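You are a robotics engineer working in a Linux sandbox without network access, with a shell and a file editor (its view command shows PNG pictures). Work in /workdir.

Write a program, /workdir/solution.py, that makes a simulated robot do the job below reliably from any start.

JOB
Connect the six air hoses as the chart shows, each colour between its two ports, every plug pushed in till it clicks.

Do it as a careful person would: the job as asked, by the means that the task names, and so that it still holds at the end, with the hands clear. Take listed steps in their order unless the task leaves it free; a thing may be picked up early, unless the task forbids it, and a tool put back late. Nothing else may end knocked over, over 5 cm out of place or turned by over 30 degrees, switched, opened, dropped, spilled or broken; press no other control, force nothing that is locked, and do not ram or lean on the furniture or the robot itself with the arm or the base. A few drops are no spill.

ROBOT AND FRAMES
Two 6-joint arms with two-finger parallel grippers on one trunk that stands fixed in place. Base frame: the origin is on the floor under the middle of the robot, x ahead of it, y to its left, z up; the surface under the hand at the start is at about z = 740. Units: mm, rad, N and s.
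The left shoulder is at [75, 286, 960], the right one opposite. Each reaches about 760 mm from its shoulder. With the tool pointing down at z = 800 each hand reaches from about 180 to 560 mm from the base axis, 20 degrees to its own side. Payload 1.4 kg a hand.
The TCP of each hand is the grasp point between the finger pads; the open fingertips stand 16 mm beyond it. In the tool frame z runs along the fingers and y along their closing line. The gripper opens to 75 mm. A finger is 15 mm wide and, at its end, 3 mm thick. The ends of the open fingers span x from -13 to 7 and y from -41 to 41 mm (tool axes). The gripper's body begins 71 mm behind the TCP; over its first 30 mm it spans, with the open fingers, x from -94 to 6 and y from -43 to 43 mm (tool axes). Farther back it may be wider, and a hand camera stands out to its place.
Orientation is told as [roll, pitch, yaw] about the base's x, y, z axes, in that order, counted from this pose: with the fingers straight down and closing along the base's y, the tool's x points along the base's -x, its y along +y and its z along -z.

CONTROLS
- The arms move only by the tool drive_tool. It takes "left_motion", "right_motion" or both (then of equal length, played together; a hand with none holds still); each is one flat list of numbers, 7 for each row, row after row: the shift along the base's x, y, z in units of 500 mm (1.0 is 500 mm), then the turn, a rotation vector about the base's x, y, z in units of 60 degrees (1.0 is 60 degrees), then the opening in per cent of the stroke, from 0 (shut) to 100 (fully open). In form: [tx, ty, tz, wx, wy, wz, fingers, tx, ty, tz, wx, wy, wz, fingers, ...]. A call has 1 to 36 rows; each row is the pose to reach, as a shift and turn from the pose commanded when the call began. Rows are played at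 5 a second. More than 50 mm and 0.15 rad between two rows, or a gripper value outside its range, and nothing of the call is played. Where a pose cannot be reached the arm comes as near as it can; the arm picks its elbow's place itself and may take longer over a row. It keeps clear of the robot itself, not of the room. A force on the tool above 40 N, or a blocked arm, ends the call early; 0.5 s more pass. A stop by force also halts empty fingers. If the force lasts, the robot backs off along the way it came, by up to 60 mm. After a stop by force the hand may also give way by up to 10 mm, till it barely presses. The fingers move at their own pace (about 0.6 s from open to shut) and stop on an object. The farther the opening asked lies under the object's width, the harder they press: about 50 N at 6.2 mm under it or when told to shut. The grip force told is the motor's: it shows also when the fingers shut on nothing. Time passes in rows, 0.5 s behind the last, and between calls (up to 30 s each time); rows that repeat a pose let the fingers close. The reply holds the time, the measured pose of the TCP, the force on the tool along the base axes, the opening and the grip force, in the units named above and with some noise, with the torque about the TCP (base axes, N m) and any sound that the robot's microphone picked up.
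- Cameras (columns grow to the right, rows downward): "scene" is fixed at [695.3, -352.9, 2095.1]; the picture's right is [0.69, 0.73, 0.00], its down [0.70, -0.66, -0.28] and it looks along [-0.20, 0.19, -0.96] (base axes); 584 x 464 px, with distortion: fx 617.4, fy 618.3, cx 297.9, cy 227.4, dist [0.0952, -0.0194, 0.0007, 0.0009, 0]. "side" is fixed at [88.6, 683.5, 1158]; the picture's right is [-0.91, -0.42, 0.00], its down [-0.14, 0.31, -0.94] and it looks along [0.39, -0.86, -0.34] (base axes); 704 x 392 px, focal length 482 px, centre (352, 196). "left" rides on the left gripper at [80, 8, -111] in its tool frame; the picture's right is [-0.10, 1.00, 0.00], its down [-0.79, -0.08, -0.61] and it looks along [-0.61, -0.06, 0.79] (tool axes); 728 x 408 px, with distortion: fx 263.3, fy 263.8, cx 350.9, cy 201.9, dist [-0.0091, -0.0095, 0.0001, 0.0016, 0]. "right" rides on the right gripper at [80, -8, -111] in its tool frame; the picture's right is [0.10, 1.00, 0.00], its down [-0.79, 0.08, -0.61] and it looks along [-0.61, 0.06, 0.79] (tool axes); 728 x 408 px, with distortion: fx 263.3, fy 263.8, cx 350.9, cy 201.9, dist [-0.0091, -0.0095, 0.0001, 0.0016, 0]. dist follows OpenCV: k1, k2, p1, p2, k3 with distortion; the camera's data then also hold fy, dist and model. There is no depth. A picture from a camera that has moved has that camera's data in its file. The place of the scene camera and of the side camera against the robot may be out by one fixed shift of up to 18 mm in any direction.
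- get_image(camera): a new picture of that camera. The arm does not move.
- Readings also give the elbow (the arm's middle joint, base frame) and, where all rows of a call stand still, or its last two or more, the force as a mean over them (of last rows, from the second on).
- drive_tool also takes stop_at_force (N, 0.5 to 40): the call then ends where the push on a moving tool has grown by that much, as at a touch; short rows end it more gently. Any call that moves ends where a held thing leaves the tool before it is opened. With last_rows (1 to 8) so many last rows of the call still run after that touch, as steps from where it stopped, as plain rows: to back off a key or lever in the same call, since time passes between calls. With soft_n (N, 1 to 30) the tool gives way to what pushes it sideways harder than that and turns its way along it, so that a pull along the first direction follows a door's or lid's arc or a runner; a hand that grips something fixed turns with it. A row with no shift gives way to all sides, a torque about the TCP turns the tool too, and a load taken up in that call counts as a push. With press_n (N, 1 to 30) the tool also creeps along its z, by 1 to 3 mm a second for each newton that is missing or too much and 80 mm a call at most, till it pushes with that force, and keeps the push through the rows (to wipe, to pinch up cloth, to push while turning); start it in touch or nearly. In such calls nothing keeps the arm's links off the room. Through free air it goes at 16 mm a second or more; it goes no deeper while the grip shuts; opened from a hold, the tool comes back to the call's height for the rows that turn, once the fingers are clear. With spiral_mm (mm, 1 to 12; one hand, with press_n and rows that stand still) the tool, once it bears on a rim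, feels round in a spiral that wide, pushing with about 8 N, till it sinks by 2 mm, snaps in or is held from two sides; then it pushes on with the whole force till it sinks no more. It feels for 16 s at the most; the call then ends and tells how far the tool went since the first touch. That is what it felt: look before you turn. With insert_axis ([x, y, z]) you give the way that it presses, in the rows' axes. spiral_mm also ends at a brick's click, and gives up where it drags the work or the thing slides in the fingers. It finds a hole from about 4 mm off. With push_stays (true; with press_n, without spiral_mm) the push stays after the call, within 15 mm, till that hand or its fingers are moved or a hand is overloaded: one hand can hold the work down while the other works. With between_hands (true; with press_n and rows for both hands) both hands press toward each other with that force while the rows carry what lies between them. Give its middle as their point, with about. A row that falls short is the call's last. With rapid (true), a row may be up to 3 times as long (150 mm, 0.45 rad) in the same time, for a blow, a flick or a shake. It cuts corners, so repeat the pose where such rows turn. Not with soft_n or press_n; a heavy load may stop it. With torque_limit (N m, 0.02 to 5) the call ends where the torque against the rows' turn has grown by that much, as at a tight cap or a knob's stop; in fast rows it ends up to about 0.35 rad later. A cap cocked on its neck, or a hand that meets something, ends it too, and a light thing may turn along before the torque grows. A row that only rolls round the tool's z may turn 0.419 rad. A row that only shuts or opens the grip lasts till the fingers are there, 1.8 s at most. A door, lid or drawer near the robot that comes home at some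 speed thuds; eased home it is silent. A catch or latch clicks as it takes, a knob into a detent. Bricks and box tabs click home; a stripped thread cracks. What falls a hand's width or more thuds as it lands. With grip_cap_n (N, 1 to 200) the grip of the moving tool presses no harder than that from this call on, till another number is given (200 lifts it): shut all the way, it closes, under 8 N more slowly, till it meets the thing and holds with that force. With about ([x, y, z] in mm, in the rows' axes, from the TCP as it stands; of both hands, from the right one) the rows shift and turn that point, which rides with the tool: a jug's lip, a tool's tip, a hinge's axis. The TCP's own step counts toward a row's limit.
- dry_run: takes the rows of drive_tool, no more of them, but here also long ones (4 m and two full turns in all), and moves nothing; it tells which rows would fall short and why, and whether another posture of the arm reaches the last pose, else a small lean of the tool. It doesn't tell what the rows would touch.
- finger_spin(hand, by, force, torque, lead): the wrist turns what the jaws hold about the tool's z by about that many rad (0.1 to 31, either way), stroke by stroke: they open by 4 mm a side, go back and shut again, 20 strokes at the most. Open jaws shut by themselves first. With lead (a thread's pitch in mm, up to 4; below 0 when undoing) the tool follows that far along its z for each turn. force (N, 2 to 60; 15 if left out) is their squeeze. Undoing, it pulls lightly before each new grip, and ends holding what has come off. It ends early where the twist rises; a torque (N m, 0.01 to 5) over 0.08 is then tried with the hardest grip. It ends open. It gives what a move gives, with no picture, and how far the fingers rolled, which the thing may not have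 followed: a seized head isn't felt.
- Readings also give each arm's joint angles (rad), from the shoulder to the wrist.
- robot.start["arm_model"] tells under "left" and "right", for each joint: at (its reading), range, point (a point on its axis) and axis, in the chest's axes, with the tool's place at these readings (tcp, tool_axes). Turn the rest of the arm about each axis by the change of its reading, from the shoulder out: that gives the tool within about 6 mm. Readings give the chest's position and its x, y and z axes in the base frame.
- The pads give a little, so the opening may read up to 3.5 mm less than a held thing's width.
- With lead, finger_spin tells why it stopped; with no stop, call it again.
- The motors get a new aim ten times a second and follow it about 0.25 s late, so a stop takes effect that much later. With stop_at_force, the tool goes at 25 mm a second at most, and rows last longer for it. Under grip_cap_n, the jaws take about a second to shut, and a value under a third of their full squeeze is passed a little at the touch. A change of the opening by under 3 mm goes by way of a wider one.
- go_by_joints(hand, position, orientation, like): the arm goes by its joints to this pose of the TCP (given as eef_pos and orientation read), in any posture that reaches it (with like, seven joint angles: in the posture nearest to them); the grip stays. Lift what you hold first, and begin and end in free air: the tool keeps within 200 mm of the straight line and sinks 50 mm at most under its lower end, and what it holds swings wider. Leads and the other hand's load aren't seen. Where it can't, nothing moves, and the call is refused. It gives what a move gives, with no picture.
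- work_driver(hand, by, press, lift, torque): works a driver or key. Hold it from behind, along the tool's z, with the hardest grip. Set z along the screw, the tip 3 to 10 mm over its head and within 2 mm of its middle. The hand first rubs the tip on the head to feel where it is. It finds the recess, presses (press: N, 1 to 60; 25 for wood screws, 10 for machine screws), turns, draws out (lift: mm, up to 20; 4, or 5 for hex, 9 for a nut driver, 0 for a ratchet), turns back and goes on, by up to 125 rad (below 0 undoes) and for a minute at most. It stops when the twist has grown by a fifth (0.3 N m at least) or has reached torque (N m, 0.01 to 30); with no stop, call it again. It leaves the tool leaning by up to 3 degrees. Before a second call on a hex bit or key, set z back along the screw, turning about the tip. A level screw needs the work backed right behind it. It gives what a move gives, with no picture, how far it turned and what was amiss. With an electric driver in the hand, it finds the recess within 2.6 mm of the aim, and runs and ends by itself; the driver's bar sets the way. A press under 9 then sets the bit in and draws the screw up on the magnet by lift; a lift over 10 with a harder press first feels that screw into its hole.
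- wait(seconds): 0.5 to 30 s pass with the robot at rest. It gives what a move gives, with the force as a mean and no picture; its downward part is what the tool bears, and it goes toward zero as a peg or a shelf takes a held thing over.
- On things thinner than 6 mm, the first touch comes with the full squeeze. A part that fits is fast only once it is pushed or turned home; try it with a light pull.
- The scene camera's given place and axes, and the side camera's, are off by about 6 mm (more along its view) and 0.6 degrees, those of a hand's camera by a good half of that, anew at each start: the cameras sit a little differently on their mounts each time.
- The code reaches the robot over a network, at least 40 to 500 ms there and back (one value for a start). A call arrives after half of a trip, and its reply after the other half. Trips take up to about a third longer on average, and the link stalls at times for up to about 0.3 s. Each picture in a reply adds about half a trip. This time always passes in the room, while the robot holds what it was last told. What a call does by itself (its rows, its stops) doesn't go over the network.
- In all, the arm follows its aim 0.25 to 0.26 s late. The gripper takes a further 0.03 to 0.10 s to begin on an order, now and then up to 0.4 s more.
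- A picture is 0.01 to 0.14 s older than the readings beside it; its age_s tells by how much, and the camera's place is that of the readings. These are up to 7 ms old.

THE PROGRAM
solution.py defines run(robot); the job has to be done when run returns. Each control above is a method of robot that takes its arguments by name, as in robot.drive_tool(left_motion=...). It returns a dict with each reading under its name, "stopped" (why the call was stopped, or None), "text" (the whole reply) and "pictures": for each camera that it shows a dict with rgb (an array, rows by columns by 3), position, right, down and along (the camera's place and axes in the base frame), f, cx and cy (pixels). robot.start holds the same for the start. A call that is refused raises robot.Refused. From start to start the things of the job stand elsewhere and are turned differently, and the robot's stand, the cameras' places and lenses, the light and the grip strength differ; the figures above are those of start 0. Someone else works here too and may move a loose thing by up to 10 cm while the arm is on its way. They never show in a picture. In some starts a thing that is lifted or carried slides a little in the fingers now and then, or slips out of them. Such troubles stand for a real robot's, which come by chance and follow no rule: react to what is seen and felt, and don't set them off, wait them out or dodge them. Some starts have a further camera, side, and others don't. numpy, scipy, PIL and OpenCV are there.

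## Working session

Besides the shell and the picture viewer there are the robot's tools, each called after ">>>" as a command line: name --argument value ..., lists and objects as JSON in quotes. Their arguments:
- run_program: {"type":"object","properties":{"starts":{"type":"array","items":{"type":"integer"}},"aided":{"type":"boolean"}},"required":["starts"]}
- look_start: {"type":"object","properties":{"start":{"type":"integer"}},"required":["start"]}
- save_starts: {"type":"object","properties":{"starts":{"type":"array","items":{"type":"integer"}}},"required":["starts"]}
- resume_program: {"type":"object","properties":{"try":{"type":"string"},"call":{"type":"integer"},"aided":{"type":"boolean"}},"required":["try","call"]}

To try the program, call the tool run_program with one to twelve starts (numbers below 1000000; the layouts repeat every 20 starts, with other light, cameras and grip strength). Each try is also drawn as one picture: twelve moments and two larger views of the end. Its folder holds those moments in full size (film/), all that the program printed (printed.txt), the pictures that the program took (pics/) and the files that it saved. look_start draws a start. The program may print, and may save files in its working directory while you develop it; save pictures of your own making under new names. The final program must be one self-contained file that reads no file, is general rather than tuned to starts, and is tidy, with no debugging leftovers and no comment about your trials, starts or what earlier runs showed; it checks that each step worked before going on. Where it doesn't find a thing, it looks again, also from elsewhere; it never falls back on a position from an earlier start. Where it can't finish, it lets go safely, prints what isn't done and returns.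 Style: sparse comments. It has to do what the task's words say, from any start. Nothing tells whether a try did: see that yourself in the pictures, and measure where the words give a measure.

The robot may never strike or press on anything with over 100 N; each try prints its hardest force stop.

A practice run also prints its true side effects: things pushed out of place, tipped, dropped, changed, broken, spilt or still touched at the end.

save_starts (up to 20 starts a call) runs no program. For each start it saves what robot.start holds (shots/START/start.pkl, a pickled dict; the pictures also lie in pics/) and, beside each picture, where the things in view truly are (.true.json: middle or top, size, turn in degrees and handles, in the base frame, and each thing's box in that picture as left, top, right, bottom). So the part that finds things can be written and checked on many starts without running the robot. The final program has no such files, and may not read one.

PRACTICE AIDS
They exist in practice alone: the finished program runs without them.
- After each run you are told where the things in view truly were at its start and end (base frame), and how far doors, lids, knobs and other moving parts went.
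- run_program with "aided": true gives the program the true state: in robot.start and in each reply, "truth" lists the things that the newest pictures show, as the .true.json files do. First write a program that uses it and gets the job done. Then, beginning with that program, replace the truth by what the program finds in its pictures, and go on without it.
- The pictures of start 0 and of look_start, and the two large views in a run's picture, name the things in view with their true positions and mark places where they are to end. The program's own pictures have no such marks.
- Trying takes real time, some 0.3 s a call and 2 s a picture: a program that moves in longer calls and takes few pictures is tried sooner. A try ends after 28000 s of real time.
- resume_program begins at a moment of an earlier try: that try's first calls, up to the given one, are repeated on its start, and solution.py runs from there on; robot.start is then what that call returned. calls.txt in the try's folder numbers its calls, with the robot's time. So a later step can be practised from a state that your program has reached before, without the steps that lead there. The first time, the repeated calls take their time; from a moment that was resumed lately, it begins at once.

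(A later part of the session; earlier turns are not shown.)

```bash
cd /workdir; python3 -c "
import pickle, cv2, numpy as np
def g(s,c): return pickle.load(open(f'shots/{s}/start.pkl','rb'))['pictures'][c]['rgb'][:,:,::-1].copy()
a=cv2.resize(g(16,'scene')[20:440,80:560],None,fx=3,fy=3,interpolation=cv2.INTER_CUBIC)
cv2.imwrite('v/a.png',a)
ims=[g(s,c)[::-1,::-1] for s in (2,6,13) for c in ('left','right')]
cv2.imwrite('v/b.png',np.vstack([np.hstack(ims[i:i+2]) for i in (0,2,4)]))
import json
for s in range(20):
    t=json.load(open(f'shots/{s}/pics/000_scene.true.json'))['things']
    print(s,' '.join('%s(%d,%d,%d|%d,%d)'%(th['name'][:3],*th['centre'],th['yaw'],th['tilt']) for th in t if 'plug' in th['name']))
"
```

```text
0 red(418,152,747|-104,90) red(434,220,747|-104,90) blu(398,-40,759|-95,95) blu(415,42,747|-89,90) bla(484,-34,749|96,98) bla(471,-1,747|141,89) blu(463,-109,747|-127,88) blu(432,-156,747|-120,90) bla(393,-232,747|-80,90) bla(402,-285,747|-75,90)
1 red(497,231,747|-94,90) red(502,301,747|-94,90) blu(415,89,747|-82,90) blu(405,159,747|-82,90) bla(455,-82,747|-80,90) bla(453,-38,747|-91,90) blu(488,-72,747|74,90) blu(461,-106,759|26,96) bla(439,-174,747|-76,90) bla(454,-228,748|-71,87)
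2 red(389,166,753|-112,91) red(409,219,748|-117,86) blu(500,209,747|-87,90) blu(495,280,747|-89,90) bla(468,61,747|-108,90) bla(490,127,747|-108,90) blu(457,-6,747|-98,90) blu(448,-76,747|-98,90) bla(498,-120,747|-94,90) bla(494,-189,747|-94,90)
3 red(416,192,747|-68,90) red(383,254,747|-68,90) blu(409,34,747|-85,90) blu(411,103,747|-85,90) bla(411,-71,747|-88,90) bla(409,-1,747|-88,90) blu(396,-151,747|-94,90) blu(391,-220,747|-94,90) bla(374,-258,747|-99,90) bla(363,-327,747|-99,90)
4 red(444,226,747|-83,90) red(436,295,747|-83,90) blu(444,96,747|-88,90) blu(442,166,747|-88,90) bla(415,-32,747|-86,90) bla(410,37,747|-86,90) blu(451,-87,747|-94,90) blu(447,-156,747|-94,90) bla(409,-196,747|-105,90) bla(391,-264,747|-105,90)
5 red(464,319,747|-96,90) red(471,389,747|-96,90) blu(421,213,747|-76,90) blu(404,281,747|-76,90) bla(431,69,747|-89,90) bla(429,139,747|-89,90) blu(431,17,747|-76,90) blu(448,-51,747|-76,90) bla(363,-80,747|-63,90) bla(394,-142,747|-63,90)
6 red(476,356,747|-87,90) red(472,426,747|-87,90) blu(393,173,747|-99,90) blu(403,242,747|-99,90) bla(416,65,747|-126,90) bla(457,122,747|-126,90) blu(490,54,747|-103,90) blu(474,-14,747|-103,90) bla(431,-110,747|-90,90) bla(432,-180,747|-90,90)
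7 red(356,234,747|97,89) red(362,215,747|118,90) blu(466,138,747|-109,90) blu(489,205,747|-109,90) bla(442,-15,747|-111,90) bla(462,51,747|-111,90) blu(465,-59,747|-100,90) blu(453,-128,747|-100,90) bla(444,-212,747|-89,90) bla(444,-282,747|-89,90)
8 red(372,294,747|-101,90) red(385,363,747|-101,90) blu(378,206,748|-82,86) blu(377,244,747|-98,90) bla(477,162,747|-87,90) bla(476,233,747|-88,90) blu(444,71,747|-107,90) blu(424,4,747|-107,90) bla(423,-48,747|-91,90) bla(422,-118,747|-91,90)
9 red(364,218,747|-106,90) red(383,285,747|-106,90) blu(379,97,747|-114,90) blu(408,160,747|-114,90) bla(417,-25,747|-65,90) bla(386,37,747|-64,90) blu(400,-81,747|-79,90) blu(412,-150,747|-80,90) bla(374,-203,747|-84,90) bla(381,-273,747|-84,90)
10 red(411,350,747|-114,90) red(440,414,747|-114,90) blu(499,237,747|-86,90) blu(494,306,747|-86,90) bla(484,122,747|-85,90) bla(478,192,747|-85,90) blu(428,84,747|-72,90) blu(442,12,747|-73,90) bla(355,2,748|-108,86) bla(334,-60,747|-109,89)
11 red(381,232,747|-85,90) red(376,302,747|-86,90) blu(485,142,747|-89,90) blu(484,212,747|-89,90) bla(474,-4,747|-54,90) bla(445,48,747|-59,90) blu(454,-151,747|-112,90) blu(453,-181,747|-96,90) bla(368,-151,747|-103,87) bla(363,-184,747|-90,90)
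12 red(417,259,747|-89,90) red(416,329,747|-89,90) blu(388,85,748|-59,85) blu(349,164,748|-50,84) bla(390,-26,747|-125,90) bla(425,35,747|-123,90) blu(444,-100,747|-97,90) blu(435,-169,747|-97,90) bla(444,-207,747|-101,90) bla(430,-276,747|-101,90)
13 red(454,336,747|-104,90) red(471,404,747|-104,90) blu(431,220,747|-121,90) blu(467,280,747|-121,90) bla(457,92,747|-71,90) bla(435,158,747|-71,90) blu(468,27,747|-85,90) blu(474,-26,747|-80,88) bla(419,-111,747|-127,90) bla(394,-146,747|-116,90)
14 red(416,362,748|-61,86) red(392,418,747|-66,88) blu(382,233,747|-122,90) blu(428,297,747|-119,90) bla(442,111,747|-74,90) bla(427,176,747|-76,90) blu(404,16,747|103,89) blu(397,-19,749|61,98) bla(383,-44,748|-54,87) bla(435,-110,747|-59,88)
15 red(363,267,747|-96,90) red(370,336,747|-96,90) blu(401,144,747|-102,90) blu(416,212,747|-102,90) bla(449,19,747|-85,90) bla(446,77,747|-90,90) blu(419,54,747|-86,90) blu(424,-16,747|-86,90) bla(426,-168,747|-78,90) bla(436,-225,748|-72,86)
16 red(376,141,747|-81,90) red(365,210,747|-81,90) blu(459,110,747|-75,90) blu(439,177,747|-75,90) bla(488,-2,747|-78,90) bla(474,67,747|-78,90) blu(433,-96,747|-77,90) blu(448,-164,747|-77,90) bla(470,-217,747|-96,90) bla(463,-286,747|-96,90)
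17 red(391,308,747|-63,90) red(360,370,747|-64,90) blu(429,167,747|-74,90) blu(410,234,747|-74,90) bla(421,13,747|-97,90) bla(430,82,747|-97,90) blu(402,-23,747|-95,90) blu(396,-93,747|-95,90) bla(403,-125,747|-90,90) bla(403,-195,747|-90,90)
18 red(450,332,747|-94,90) red(455,402,747|-94,90) blu(446,188,748|-69,85) blu(415,266,747|-61,90) bla(470,71,747|-98,90) bla(479,145,747|-96,90) blu(484,11,747|-101,90) blu(472,-58,747|-101,90) bla(391,-80,747|-64,90) bla(422,-143,747|-64,90)
19 red(360,274,747|-130,90) red(405,328,747|-130,90) blu(359,120,747|-109,90) blu(382,186,747|-110,90) bla(444,102,747|-95,90) bla(450,172,747|-95,90) blu(424,-38,747|-120,90) blu(390,-99,747|-119,90) bla(355,-146,747|-80,90) bla(367,-215,747|-80,90)
```

View /workdir/v/a.png

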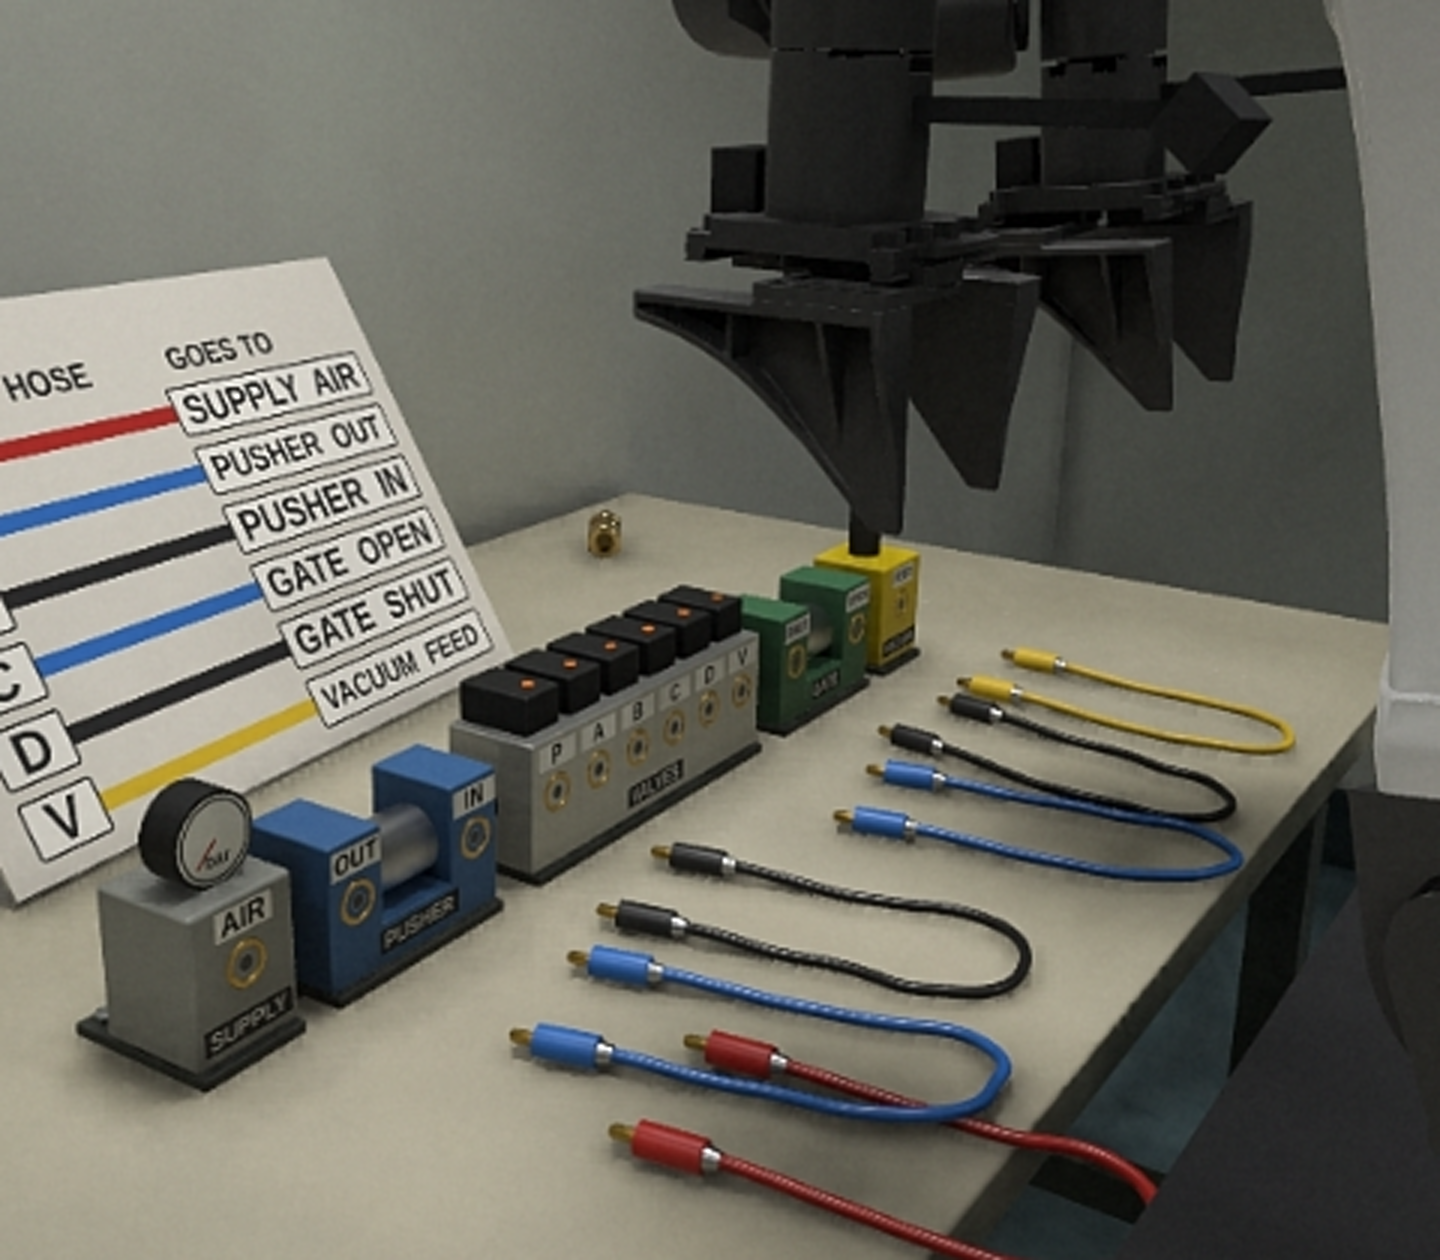

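View /workdir/v/b.png

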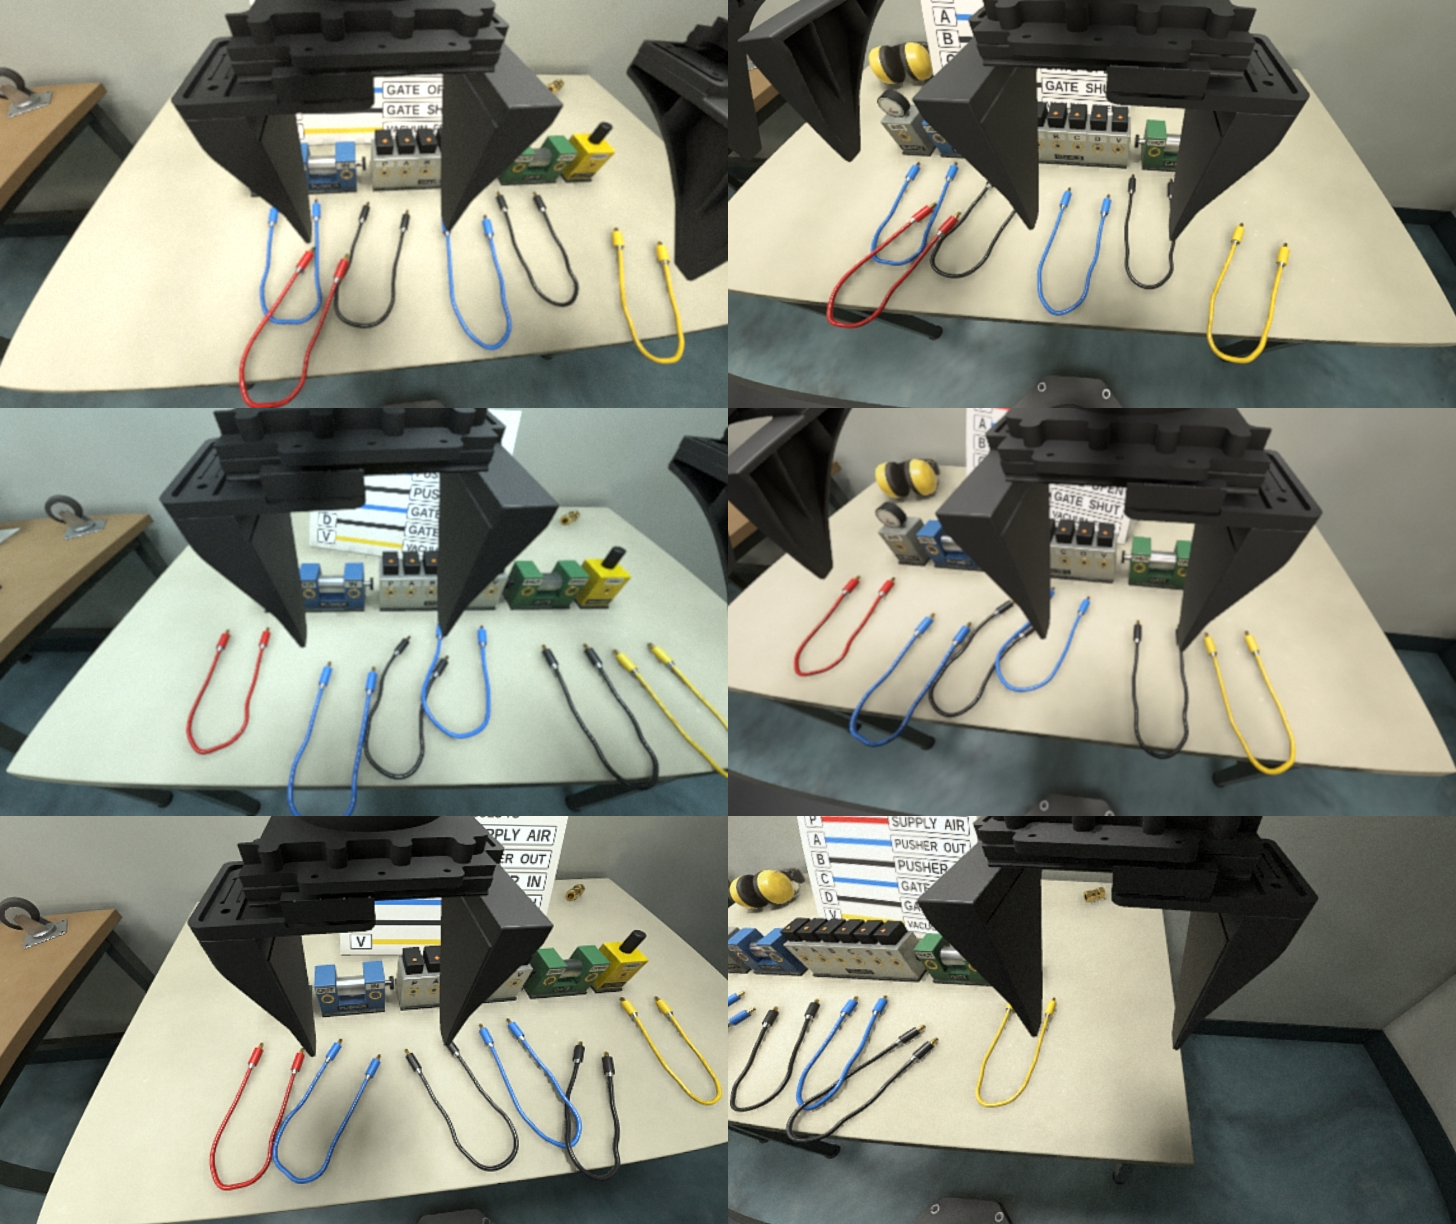

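```bash
cd /workdir; cat > lib0.py <<'EOF'
import numpy as np, pickle, time
from scipy.spatial.transform import Rotation as Rot
R0 = np.diag([-1., 1., -1.])
def rpy2R(rpy): return Rot.from_euler('xyz', rpy).as_matrix() @ R0
def Rd(r=0, p=0, y=0): return rpy2R(np.radians([r, p, y]))
class Bot:
    def __init__(s, robot):
        s.r = robot; s.last = robot.start; s.log = []; s.grip = {'left': 100., 'right': 100.}
        s.cmd = {h: s.pose(h) for h in ('left', 'right')}
    def pose(s, h): return np.array(s.last[h + '_eef_pos'], float), rpy2R(s.last[h + '_orientation'])
    def rows(s, h, p, R, g=None, step=40., n=None, hold=0):
        p0, Rc = s.cmd[h]
        d = np.array(p, float) - p0; w = Rot.from_matrix(R @ Rc.T).as_rotvec()
        if g is not None: s.grip[h] = g
        n = n or max(1, int(np.ceil(max(np.linalg.norm(d) / step, np.linalg.norm(w) / 0.13))))
        out = []
        for i in list(range(1, n + 1)) + [n] * hold:
            out += list(d * i / n / 500) + list(w * i / n / np.radians(60)) + [s.grip[h]]
        s.cmd[h] = (np.array(p, float), R)
        return [float(v) for v in out]
    def move(s, h, p, R, g=None, step=40., n=None, hold=0, **kw):
        t = time.time()
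        s.last = s.r.drive_tool(**{h + '_motion': s.rows(h, p, R, g, step, n, hold)}, **kw)
        s.show(h, t)
        return s.last
    def show(s, h, t):
        L = s.last
        print('t=%.1f' % L['clock'], h, 'cmd', np.round(s.cmd[h][0], 1), np.round(np.degrees(Rot.from_matrix(s.cmd[h][1] @ R0).as_euler('xyz')), 1), 'got', L[h + '_eef_pos'], np.round(np.degrees(L[h + '_orientation']), 1), 'F', L[h + '_contact_force'], 'w', L[h + '_gripper_width'], L[h + '_finger_force'], 'stop', L['stopped'], list(L.get('pictures', {})), 'rt %.1f' % (time.time() - t))
    def pic(s, c, tag=''):
        r = s.r.get_image(camera=c)
        s.log.append((tag, c, {k: v for k, v in r.items()}, {k: v for k, v in s.last.items() if k != 'pictures'}))
        return r['pictures'][c]
    def save(s): pickle.dump(s.log, open('log.pkl', 'wb'))
EOF
cat lib0.py > solution.py; cat >> solution.py <<'EOF'
def run(robot):
    b = Bot(robot)
    b.move('right', [300, -330, 980], Rd(0, 0, 0))
    print(b.last['text']); print(list(b.last))
    for y, yaw in ((250, 0), (160, 0), (70, 0), (-20, 0)):
        for z, x, p in ((880, 430, -30), (820, 470, -30)):
            b.move('left', [x, y, z], Rd(0, p, yaw))
            b.pic('left')
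    print(b.log[-1][2]['text'], list(b.log[-1][2]))
    b.move('left', [470, -20, 820], Rd(0, -30, 0), g=18)
    b.pic('left'); b.pic('side'); b.pic('scene')
    b.move('left', [300, 330, 980], Rd(0, 0, 0), g=100)
    for y, yaw in ((-350, 0), (-260, 0), (-170, 0), (-80, 0)):
        for z, x, p in ((880, 430, -30), (820, 470, -30)):
            b.move('right', [x, y, z], Rd(0, p, yaw))
            b.pic('right')
    b.move('right', [470, -80, 820], Rd(0, -30, 0), g=18)
    b.pic('right'); b.pic('side'); b.pic('scene')
    b.save()
EOF
```

```text
(no output)
```

>>> run_program --starts '[0]' --aided true

```text
start 0: the program ran to its end; ended at 36 s after 42 calls; force stops 0; side effects: none; picture: runs/002_start0/film.png
truly, at the start (base frame, mm): red air hose middle [322.0, 211.0, 744.0]; red hose plug middle [418.0, 152.0, 747.0], turned -104.0 degrees; red hose plug middle [434.0, 220.0, 747.0], turned -104.0 degrees; blue air hose middle [301.0, 8.0, 745.0]; blue hose plug middle [398.0, -40.0, 759.0], turned -95.0 degrees; blue hose plug middle [415.0, 42.0, 747.0], turned -89.0 degrees; black air hose middle [391.0, -68.0, 749.0]; black hose plug middle [484.0, -34.0, 749.0], turned 96.0 degrees; black hose plug middle [471.0, -1.0, 747.0], turned 141.0 degrees; blue air hose middle [359.0, -74.0, 747.0]; blue hose plug middle [463.0, -109.0, 747.0], turned -127.0 degrees; blue hose plug middle [432.0, -156.0, 747.0], turned -120.0 degrees; black air hose middle [293.0, -281.0, 744.0]; black hose plug middle [393.0, -232.0, 747.0], turned -80.0 degrees; black hose plug middle [402.0, -285.0, 747.0], turned -75.0 degrees; yellow air hose middle [282.0, -355.0, 745.0]
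truly, at the end (base frame, mm): red air hose middle [322.0, 211.0, 744.0]; red hose plug middle [418.0, 152.0, 747.0], turned -104.0 degrees; red hose plug middle [434.0, 220.0, 747.0], turned -104.0 degrees; blue air hose middle [301.0, 8.0, 745.0]; blue hose plug middle [398.0, -40.0, 759.0], turned -95.0 degrees; blue hose plug middle [415.0, 42.0, 747.0], turned -89.0 degrees; black air hose middle [391.0, -68.0, 749.0]; black hose plug middle [484.0, -34.0, 749.0], turned 96.0 degrees; black hose plug middle [471.0, -1.0, 747.0], turned 141.0 degrees; blue air hose middle [359.0, -74.0, 747.0]; blue hose plug middle [463.0, -109.0, 747.0], turned -127.0 degrees; blue hose plug middle [432.0, -156.0, 747.0], turned -120.0 degrees; black air hose middle [293.0, -281.0, 744.0]; black hose plug middle [393.0, -232.0, 747.0], turned -80.0 degrees; black hose plug middle [402.0, -285.0, 747.0], turned -75.0 degrees; yellow air hose middle [282.0, -355.0, 745.0]
, 881.2] [ -0.3 -30.   -0.1] F [1.7, -0.3, -0.6] w 75.0 0.1 stop None [] rt 1.6
t=8.0 left cmd [470. 160. 820.] [  0. -30.   0.] got [469.2, 159.9, 821.3] [  0.1 -30.    0.4] F [-2.9, 1.2, 0.6] w 75.0 0.1 stop None [] rt 1.0
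t=9.7 left cmd [430.  70. 880.] [  0. -30.   0.] got [430.5, 70.4, 880.0] [ -0.2 -29.8  -0.1] F [1.9, -0.8, -1.5] w 75.0 0.0 stop None [] rt 1.4
t=11.2 left cmd [470.  70. 820.] [  0. -30.   0.] got [470.3, 69.7, 822.1] [  0.1 -30.    0.4] F [-2.0, 0.8, 0.9] w 75.0 0.1 stop None [] rt 1.0
t=12.9 left cmd [430. -20. 880.] [  0. -30.   0.] got [430.5, -20.4, 880.0] [ -0.4 -30.    0. ] F [-2.5, 2.8, 0.2] w 75.0 0.0 stop None [] rt 1.4
t=14.4 left cmd [470. -20. 820.] [  0. -30.   0.] got [468.7, -17.4, 821.4] [  0.1 -30.1   0.4] F [-3.5, 4.0, -0.8] w 75.0 0.1 stop None [] rt 1.2
taken ['stopped', 'text', 'taken', 'truth', 'pictures']
t=16.1 left cmd [470. -20. 820.] [  0. -30.   0.] got [469.3, -17.5, 820.4] [ -0.1 -29.9   0.2] F [0.9, -1.0, 0.3] w 13.6 0.0 stop None [] rt 1.0
t=20.1 left cmd [300. 330. 980.] [0. 0. 0.] got [298.1, 327.4, 978.8] [0.3 0.  0. ] F [-1.9, -0.6, -1.3] w 75.0 0.1 stop None [] rt 2.5
t=21.8 right cmd [ 430. -350.  880.] [  0. -30.   0.] got [430.2, -350.5, 882.6] [ -0.2 -30.1  -0.1] F [-0.3, 0.8, 2.0] w 75.0 0.1 stop None [] rt 1.7
t=23.2 right cmd [ 470. -350.  820.] [  0. -30.   0.] got [468.1, -351.8, 822.1] [ -0.2 -30.    0.4] F [-3.2, 0.2, 1.0] w 75.0 0.1 stop None [] rt 1.3
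t=24.9 right cmd [ 430. -260.  880.] [  0. -30.   0.] got [431.9, -260.3, 880.3] [  0.  -30.2   0.5] F [1.5, 1.2, -1.2] w 75.0 0.2 stop None [] rt 1.3
t=26.4 right cmd [ 470. -260.  820.] [  0. -30.   0.] got [469.1, -259.1, 820.8] [  0.  -30.    0.1] F [-3.0, 0.6, 0.2] w 75.0 0.1 stop None [] rt 1.1
t=28.1 right cmd [ 430. -170.  880.] [  0. -30.   0.] got [430.8, -168.8, 877.4] [  0.  -29.9   0.5] F [-1.6, -0.3, -1.8] w 75.0 0.1 stop None [] rt 1.1
t=29.6 right cmd [ 470. -170.  820.] [  0. -30.   0.] got [470.5, -169.2, 820.2] [ -0.2 -30.   -0.1] F [-2.4, -0.8, 1.0] w 75.0 0.1 stop None [] rt 1.3
t=31.2 right cmd [430. -80. 880.] [  0. -30.   0.] got [432.5, -79.9, 879.0] [ -0.1 -29.8   0.5] F [-0.1, -0.4, -0.8] w 75.0 0.0 stop None [] rt 1.0
t=32.7 right cmd [470. -80. 820.] [  0. -30.   0.] got [468.9, -80.1, 822.5] [ -0.3 -30.    0. ] F [-2.8, -2.4, 0.0] w 75.0 0.0 stop None [] rt 1.1
t=34.4 right cmd [470. -80. 820.] [  0. -30.   0.] got [469.8, -79.5, 821.1] [ -0.2 -30.2   0.1] F [-1.5, -1.1, 0.5] w 13.2 0.1 stop None [] rt 1.0
```

```bash
cd /workdir; ls runs/002_start0 runs/002_start0/pics | head -50; head -40 runs/002_start0/printed.txt; cat runs/002_start0/calls.txt | head -5; python3 -c "
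import pickle, cv2, numpy as np
L=pickle.load(open('runs/002_start0/log.pkl','rb'))
ims=[l[2]['pictures'][l[1]]['rgb'][::-1,::-1,::-1] for l in L if l[1] in('left','right')]
cv2.imwrite('v/b.png',np.vstack([np.hstack([ims[i] for i in j]) for j in ((0,1),(5,8),(12,13),(14,17))]))
"
```

```text
runs/002_start0:
calls.txt
film
film.png
log.pkl
pics
printed.txt
solution.py

runs/002_start0/pics:
000_left.json
000_left.png
000_right.json
000_right.png
000_scene.json
000_scene.png
000_side.json
000_side.png
003_left.json
003_left.png
005_left.json
005_left.png
008_left.json
008_left.png
010_left.json
010_left.png
012_left.json
012_left.png
015_left.json
015_left.png
017_left.json
017_left.png
019_left.json
019_left.png
021_left.json
021_left.png
023_side.json
023_side.png
024_scene.json
024_scene.png
027_right.json
027_right.png
030_right.json
030_right.png
032_right.json
032_right.png
034_right.json
034_right.png
036_right.json
036_right.png
t=1.2 right cmd [ 300. -330.  980.] [0. 0. 0.] got [299.8, -329.6, 980.6] [ 0.2  0.2 -0.2] F [2.7, 0.0, 0.7] w 75.0 0.1 stop None [] rt 1.3
clock: 1.2
left_eef_pos: [266.2, 66.7, 999.0]
left_orientation: [0.0, -0.007, -0.005]
left_contact_force: [0.8, -0.3, 0.3]
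left_torque: [-0.01, 0.0, 0.0]
left_gripper_width: 75.0
left_finger_force: 0.0
left_joint angles: [0.754, 0.269, 0.0, 1.443, 1.424, 1.574, 0.749]
left_elbow: [125.9, 238.0, 1215.1]
right_eef_pos: [299.8, -329.6, 980.6]
right_orientation: [0.004, 0.004, -0.003]
right_contact_force: [2.7, 0.0, 0.7]
right_torque: [-0.03, 0.06, -0.01]
right_gripper_width: 75.0
right_finger_force: 0.1
right_joint angles: [-0.106, 0.052, 0.0, 1.77, 1.323, 1.567, -0.103]
right_elbow: [94.0, -303.9, 1224.0]
right joints allow a turn about the tool's z of: [2.269, -2.094]
chest position: [0.0, -0.2, 959.9]
chest axes: [[1.0, 0.0, 0.0], [0.0, 1.0, 0.0], [0.0, 0.0, 1.0]]
['stopped', 'text', 'clock', 'left_eef_pos', 'left_orientation', 'left_contact_force', 'left_torque', 'left_gripper_width', 'left_finger_force', 'left_joint angles', 'left_elbow', 'right_eef_pos', 'right_orientation', 'right_contact_force', 'right_torque', 'right_gripper_width', 'right_finger_force', 'right_joint angles', 'right_elbow', "right joints allow a turn about the tool's z of", 'chest position', 'chest axes', 'truth', 'pictures']
t=3.4 left cmd [430. 250. 880.] [  0. -30.   0.] got [428.3, 250.9, 880.8] [  0.3 -29.7   0. ] F [-2.1, 0.5, 0.0] w 75.0 0.0 stop None [] rt 1.9
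t=4.9 left cmd [470. 250. 820.] [  0. -30.   0.] got [468.0, 251.4, 822.0] [  0.1 -29.9   0.5] F [-3.1, -0.7, 1.2] w 75.0 0.1 stop None [] rt 1.2
t=6.5 left cmd [430. 160. 880.] [  0. -30.   0.] got [430.5, 159.3, 881.2] [ -0.3 -30.   -0.1] F [1.7, -0.3, -0.6] w 75.0 0.1 stop None [] rt 1.6
t=8.0 left cmd [470. 160. 820.] [  0. -30.   0.] got [469.2, 159.9, 821.3] [  0.1 -30.    0.4] F [-2.9, 1.2, 0.6] w 75.0 0.1 stop None [] rt 1.0
t=9.7 left cmd [430.  70. 880.] [  0. -30.   0.] got [430.5, 70.4, 880.0] [ -0.2 -29.8  -0.1] F [1.9, -0.8, -1.5] w 75.0 0.0 stop None [] rt 1.4
t=11.2 left cmd [470.  70. 820.] [  0. -30.   0.] got [470.3, 69.7, 822.1] [  0.1 -30.    0.4] F [-2.0, 0.8, 0.9] w 75.0 0.1 stop None [] rt 1.0
t=12.9 left cmd [430. -20. 880.] [  0. -30.   0.] got [430.5, -20.4, 880.0] [ -0.4 -30.    0. ] F [-2.5, 2.8, 0.2] w 75.0 0.0 stop None [] rt 1.4
t=14.4 left cmd [470. -20. 820.] [  0. -30.   0.] got [468.7, -17.4, 821.4] [  0.1 -30.1   0.4] F [-3.5, 4.0, -0.8] w 75.0 0.1 stop None [] rt 1.2
taken ['stopped', 'text', 'taken', 'truth', 'pictures']
t=16.1 left cmd [470. -20. 820.] [  0. -30.   0.] got [469.3, -17.5, 820.4] [ -0.1 -29.9   0.2] F [0.9, -1.0, 0.3] w 13.6 0.0 stop None [] rt 1.0
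t=20.1 left cmd [300. 330. 980.] [0. 0. 0.] got [298.1, 327.4, 978.8] [0.3 0.  0. ] F [-1.9, -0.6, -1.3] w 75.0 0.1 stop None [] rt 2.5
t=21.8 right cmd [ 430. -350.  880.] [  0. -30.   0.] got [430.2, -350.5, 882.6] [ -0.2 -30.1  -0.1] F [-0.3, 0.8, 2.0] w 75.0 0.1 stop None [] rt 1.7
t=23.2 right cmd [ 470. -350.  820.] [  0. -30.   0.] got [468.1, -351.8, 822.1] [ -0.2 -30.    0.4] F [-3.2, 0.2, 1.0] w 75.0 0.1 stop None [] rt 1.3
t=24.9 right cmd [ 430. -260.  880.] [  0. -30.   0.] got [431.9, -260.3, 880.3] [  0.  -30.2   0.5] F [1.5, 1.2, -1.2] w 75.0 0.2 stop None [] rt 1.3
t=26.4 right cmd [ 470. -260.  820.] [  0. -30.   0.] got [469.1, -259.1, 820.8] [  0.  -30.    0.1] F [-3.0, 0.6, 0.2] w 75.0 0.1 stop None [] rt 1.1
t=28.1 right cmd [ 430. -170.  880.] [  0. -30.   0.] got [430.8, -168.8, 877.4] [  0.  -29.9   0.5] F [-1.6, -0.3, -1.8] w 75.0 0.1 stop None [] rt 1.1
t=29.6 right cmd [ 470. -170.  820.] [  0. -30.   0.] got [470.5, -169.2, 820.2] [ -0.2 -30.   -0.1] F [-2.4, -0.8, 1.0] w 75.0 0.1 stop None [] rt 1.3
t=31.2 right cmd [430. -80. 880.] [  0. -30.   0.] got [432.5, -79.9, 879.0] [ -0.1 -29.8   0.5] F [-0.1, -0.4, -0.8] w 75.0 0.0 stop None [] rt 1.0
1 1.2 s drive_tool
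2 3.4 s drive_tool
3 3.6 s get_image
4 4.9 s drive_tool
5 5.1 s get_image
```

View /workdir/v/b.png

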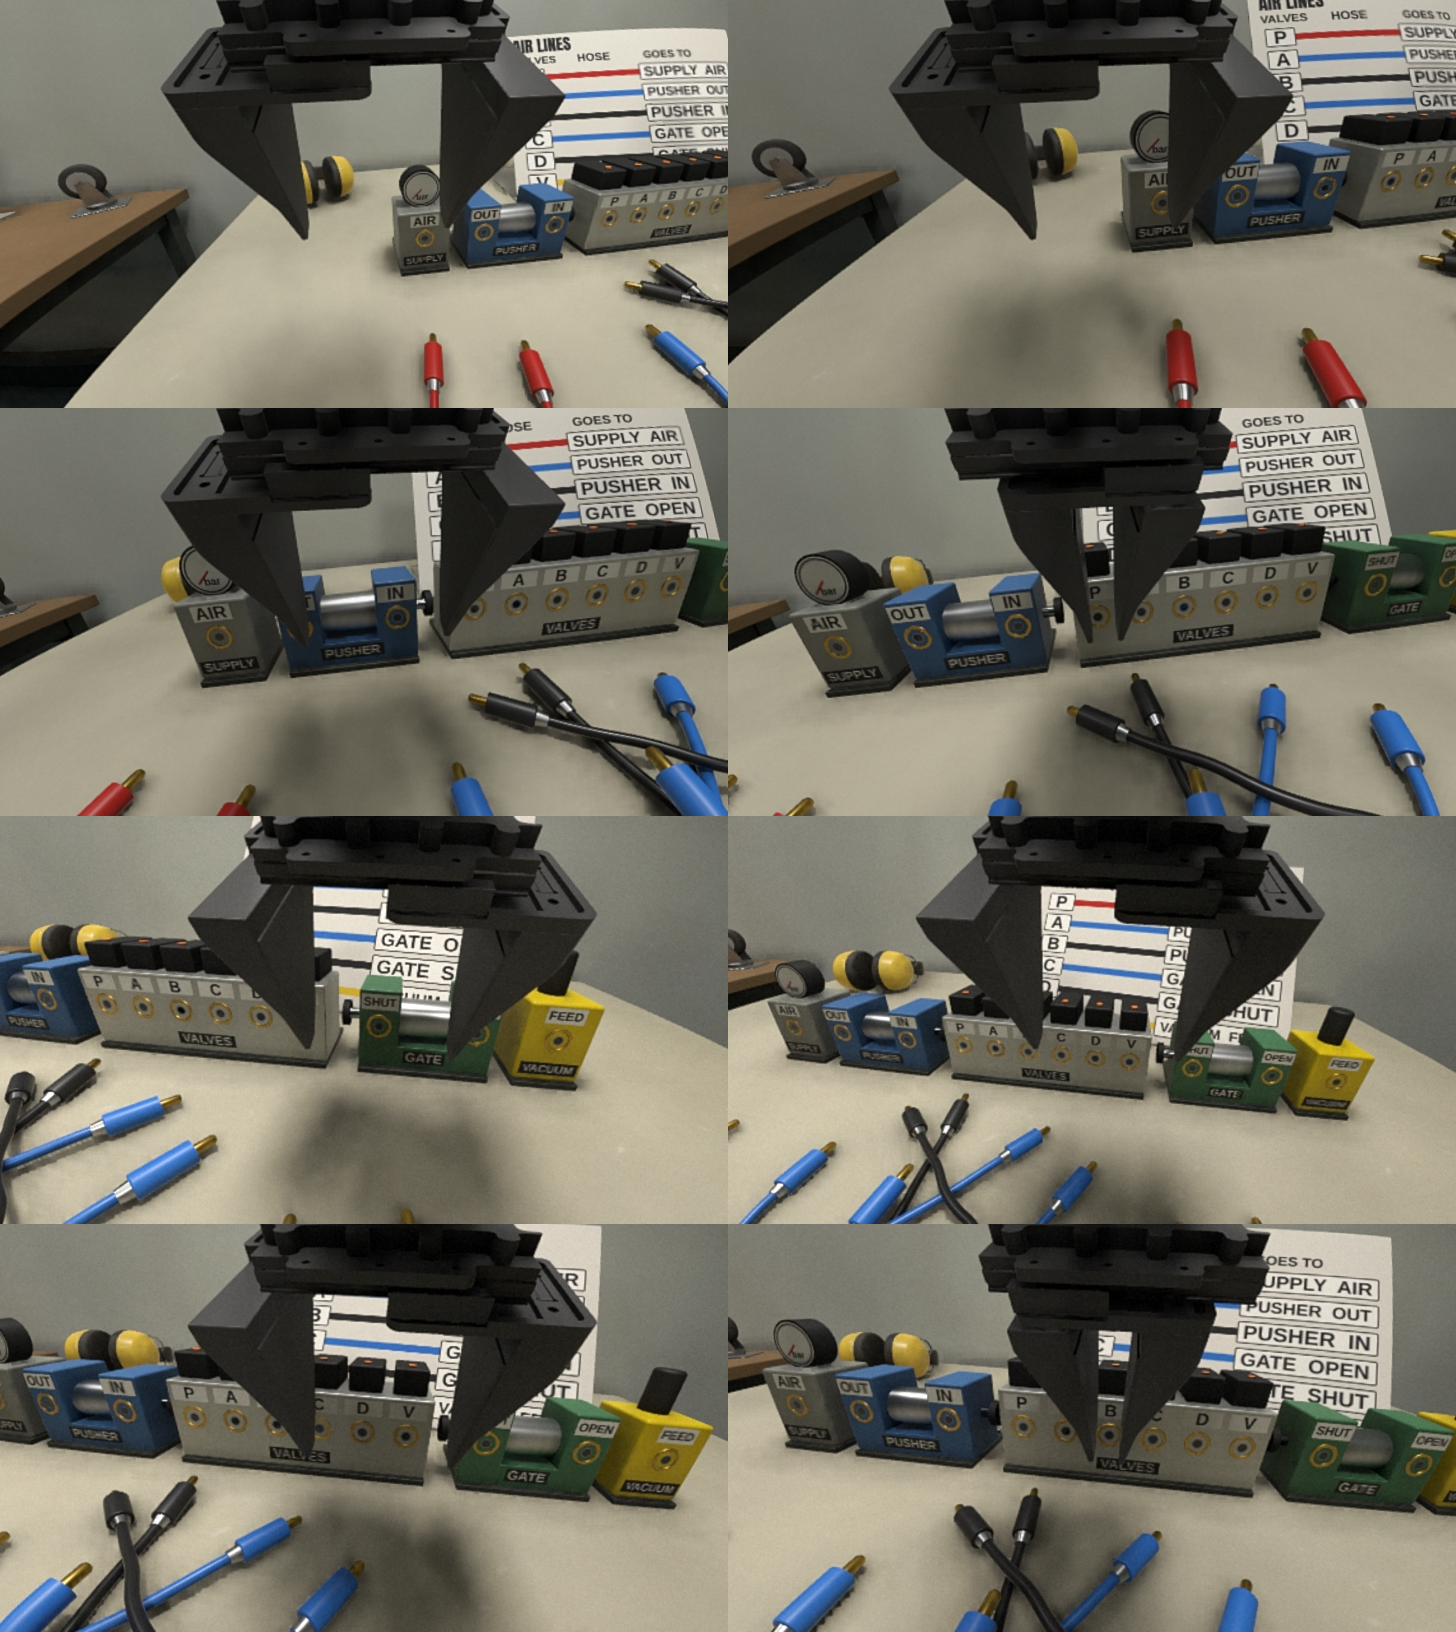

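```bash
cd /workdir; cat > cam.py <<'EOF'
import numpy as np, cv2, pickle
from scipy.spatial.transform import Rotation as Rot
class Cam:
    def __init__(s, d):
        s.rgb = d['rgb']; s.p = np.array(d['position'], float)
        R = np.array([d['right'], d['down'], d['along']], float).T
        u, _, vt = np.linalg.svd(R); s.R = u @ vt
        s.K = np.array([[d['f'], 0, d['cx']], [0, d.get('fy', d['f']), d['cy']], [0, 0, 1.]])
        s.dist = np.array(d.get('dist', np.zeros(5)), float)
    def proj(s, P, p=None, R=None):
        p = s.p if p is None else p; R = s.R if R is None else R
        q = (np.asarray(P, float) - p) @ R
        x, y = q[..., 0] / q[..., 2], q[..., 1] / q[..., 2]
        k1, k2, p1, p2, k3 = s.dist; r2 = x * x + y * y; f = 1 + r2 * (k1 + r2 * (k2 + r2 * k3))
        return np.stack([s.K[0, 0] * (x * f + 2 * p1 * x * y + p2 * (r2 + 2 * x * x)) + s.K[0, 2], s.K[1, 1] * (y * f + p1 * (r2 + 2 * y * y) + 2 * p2 * x * y) + s.K[1, 2]], -1)
    def ray(s, uv):
        n = cv2.undistortPoints(np.asarray(uv, float).reshape(-1, 1, 2), s.K, s.dist).reshape(-1, 2)
        return np.c_[n, np.ones(len(n))] @ s.R.T
    def onz(s, uv, z):
        d = s.ray(uv); return s.p + d * ((z - s.p[2]) / d[:, 2])[:, None]
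    def rect(s, o, ex, ey, w, h):
        u, v = np.meshgrid(np.arange(w), np.arange(h))
        m = s.proj(np.array(o) + u[..., None] * np.array(ex) + v[..., None] * np.array(ey)).astype(np.float32)
        return cv2.remap(s.rgb, m[..., 0], m[..., 1], cv2.INTER_CUBIC)
EOF
python3 -c "
from cam import *
ims=[]
for s in (0,6,9,10,12,15,17):
    d=pickle.load(open(f'shots/{s}/start.pkl','rb'))
    c=Cam(d['pictures']['scene'])
    ims.append(c.rect([680,480,805],[0,-.5,0],[-.5,0,0],1800,400))
cv2.imwrite('v/a.png',cv2.resize(np.vstack(ims)[:,:,::-1],None,fx=.6,fy=.6,interpolation=cv2.INTER_AREA))
L=pickle.load(open('runs/002_start0/log.pkl','rb'))
ims=[l[2]['pictures'][l[1]]['rgb'][::-1,::-1,::-1] for l in L if l[1] in('left','right')]
cv2.imwrite('v/b.png',np.vstack([cv2.resize(ims[i][120:300,a:a+480],None,fx=4,fy=4,interpolation=cv2.INTER_CUBIC) for i,a in ((8,50),(17,248))]))
"
```

```text
(no output)
```

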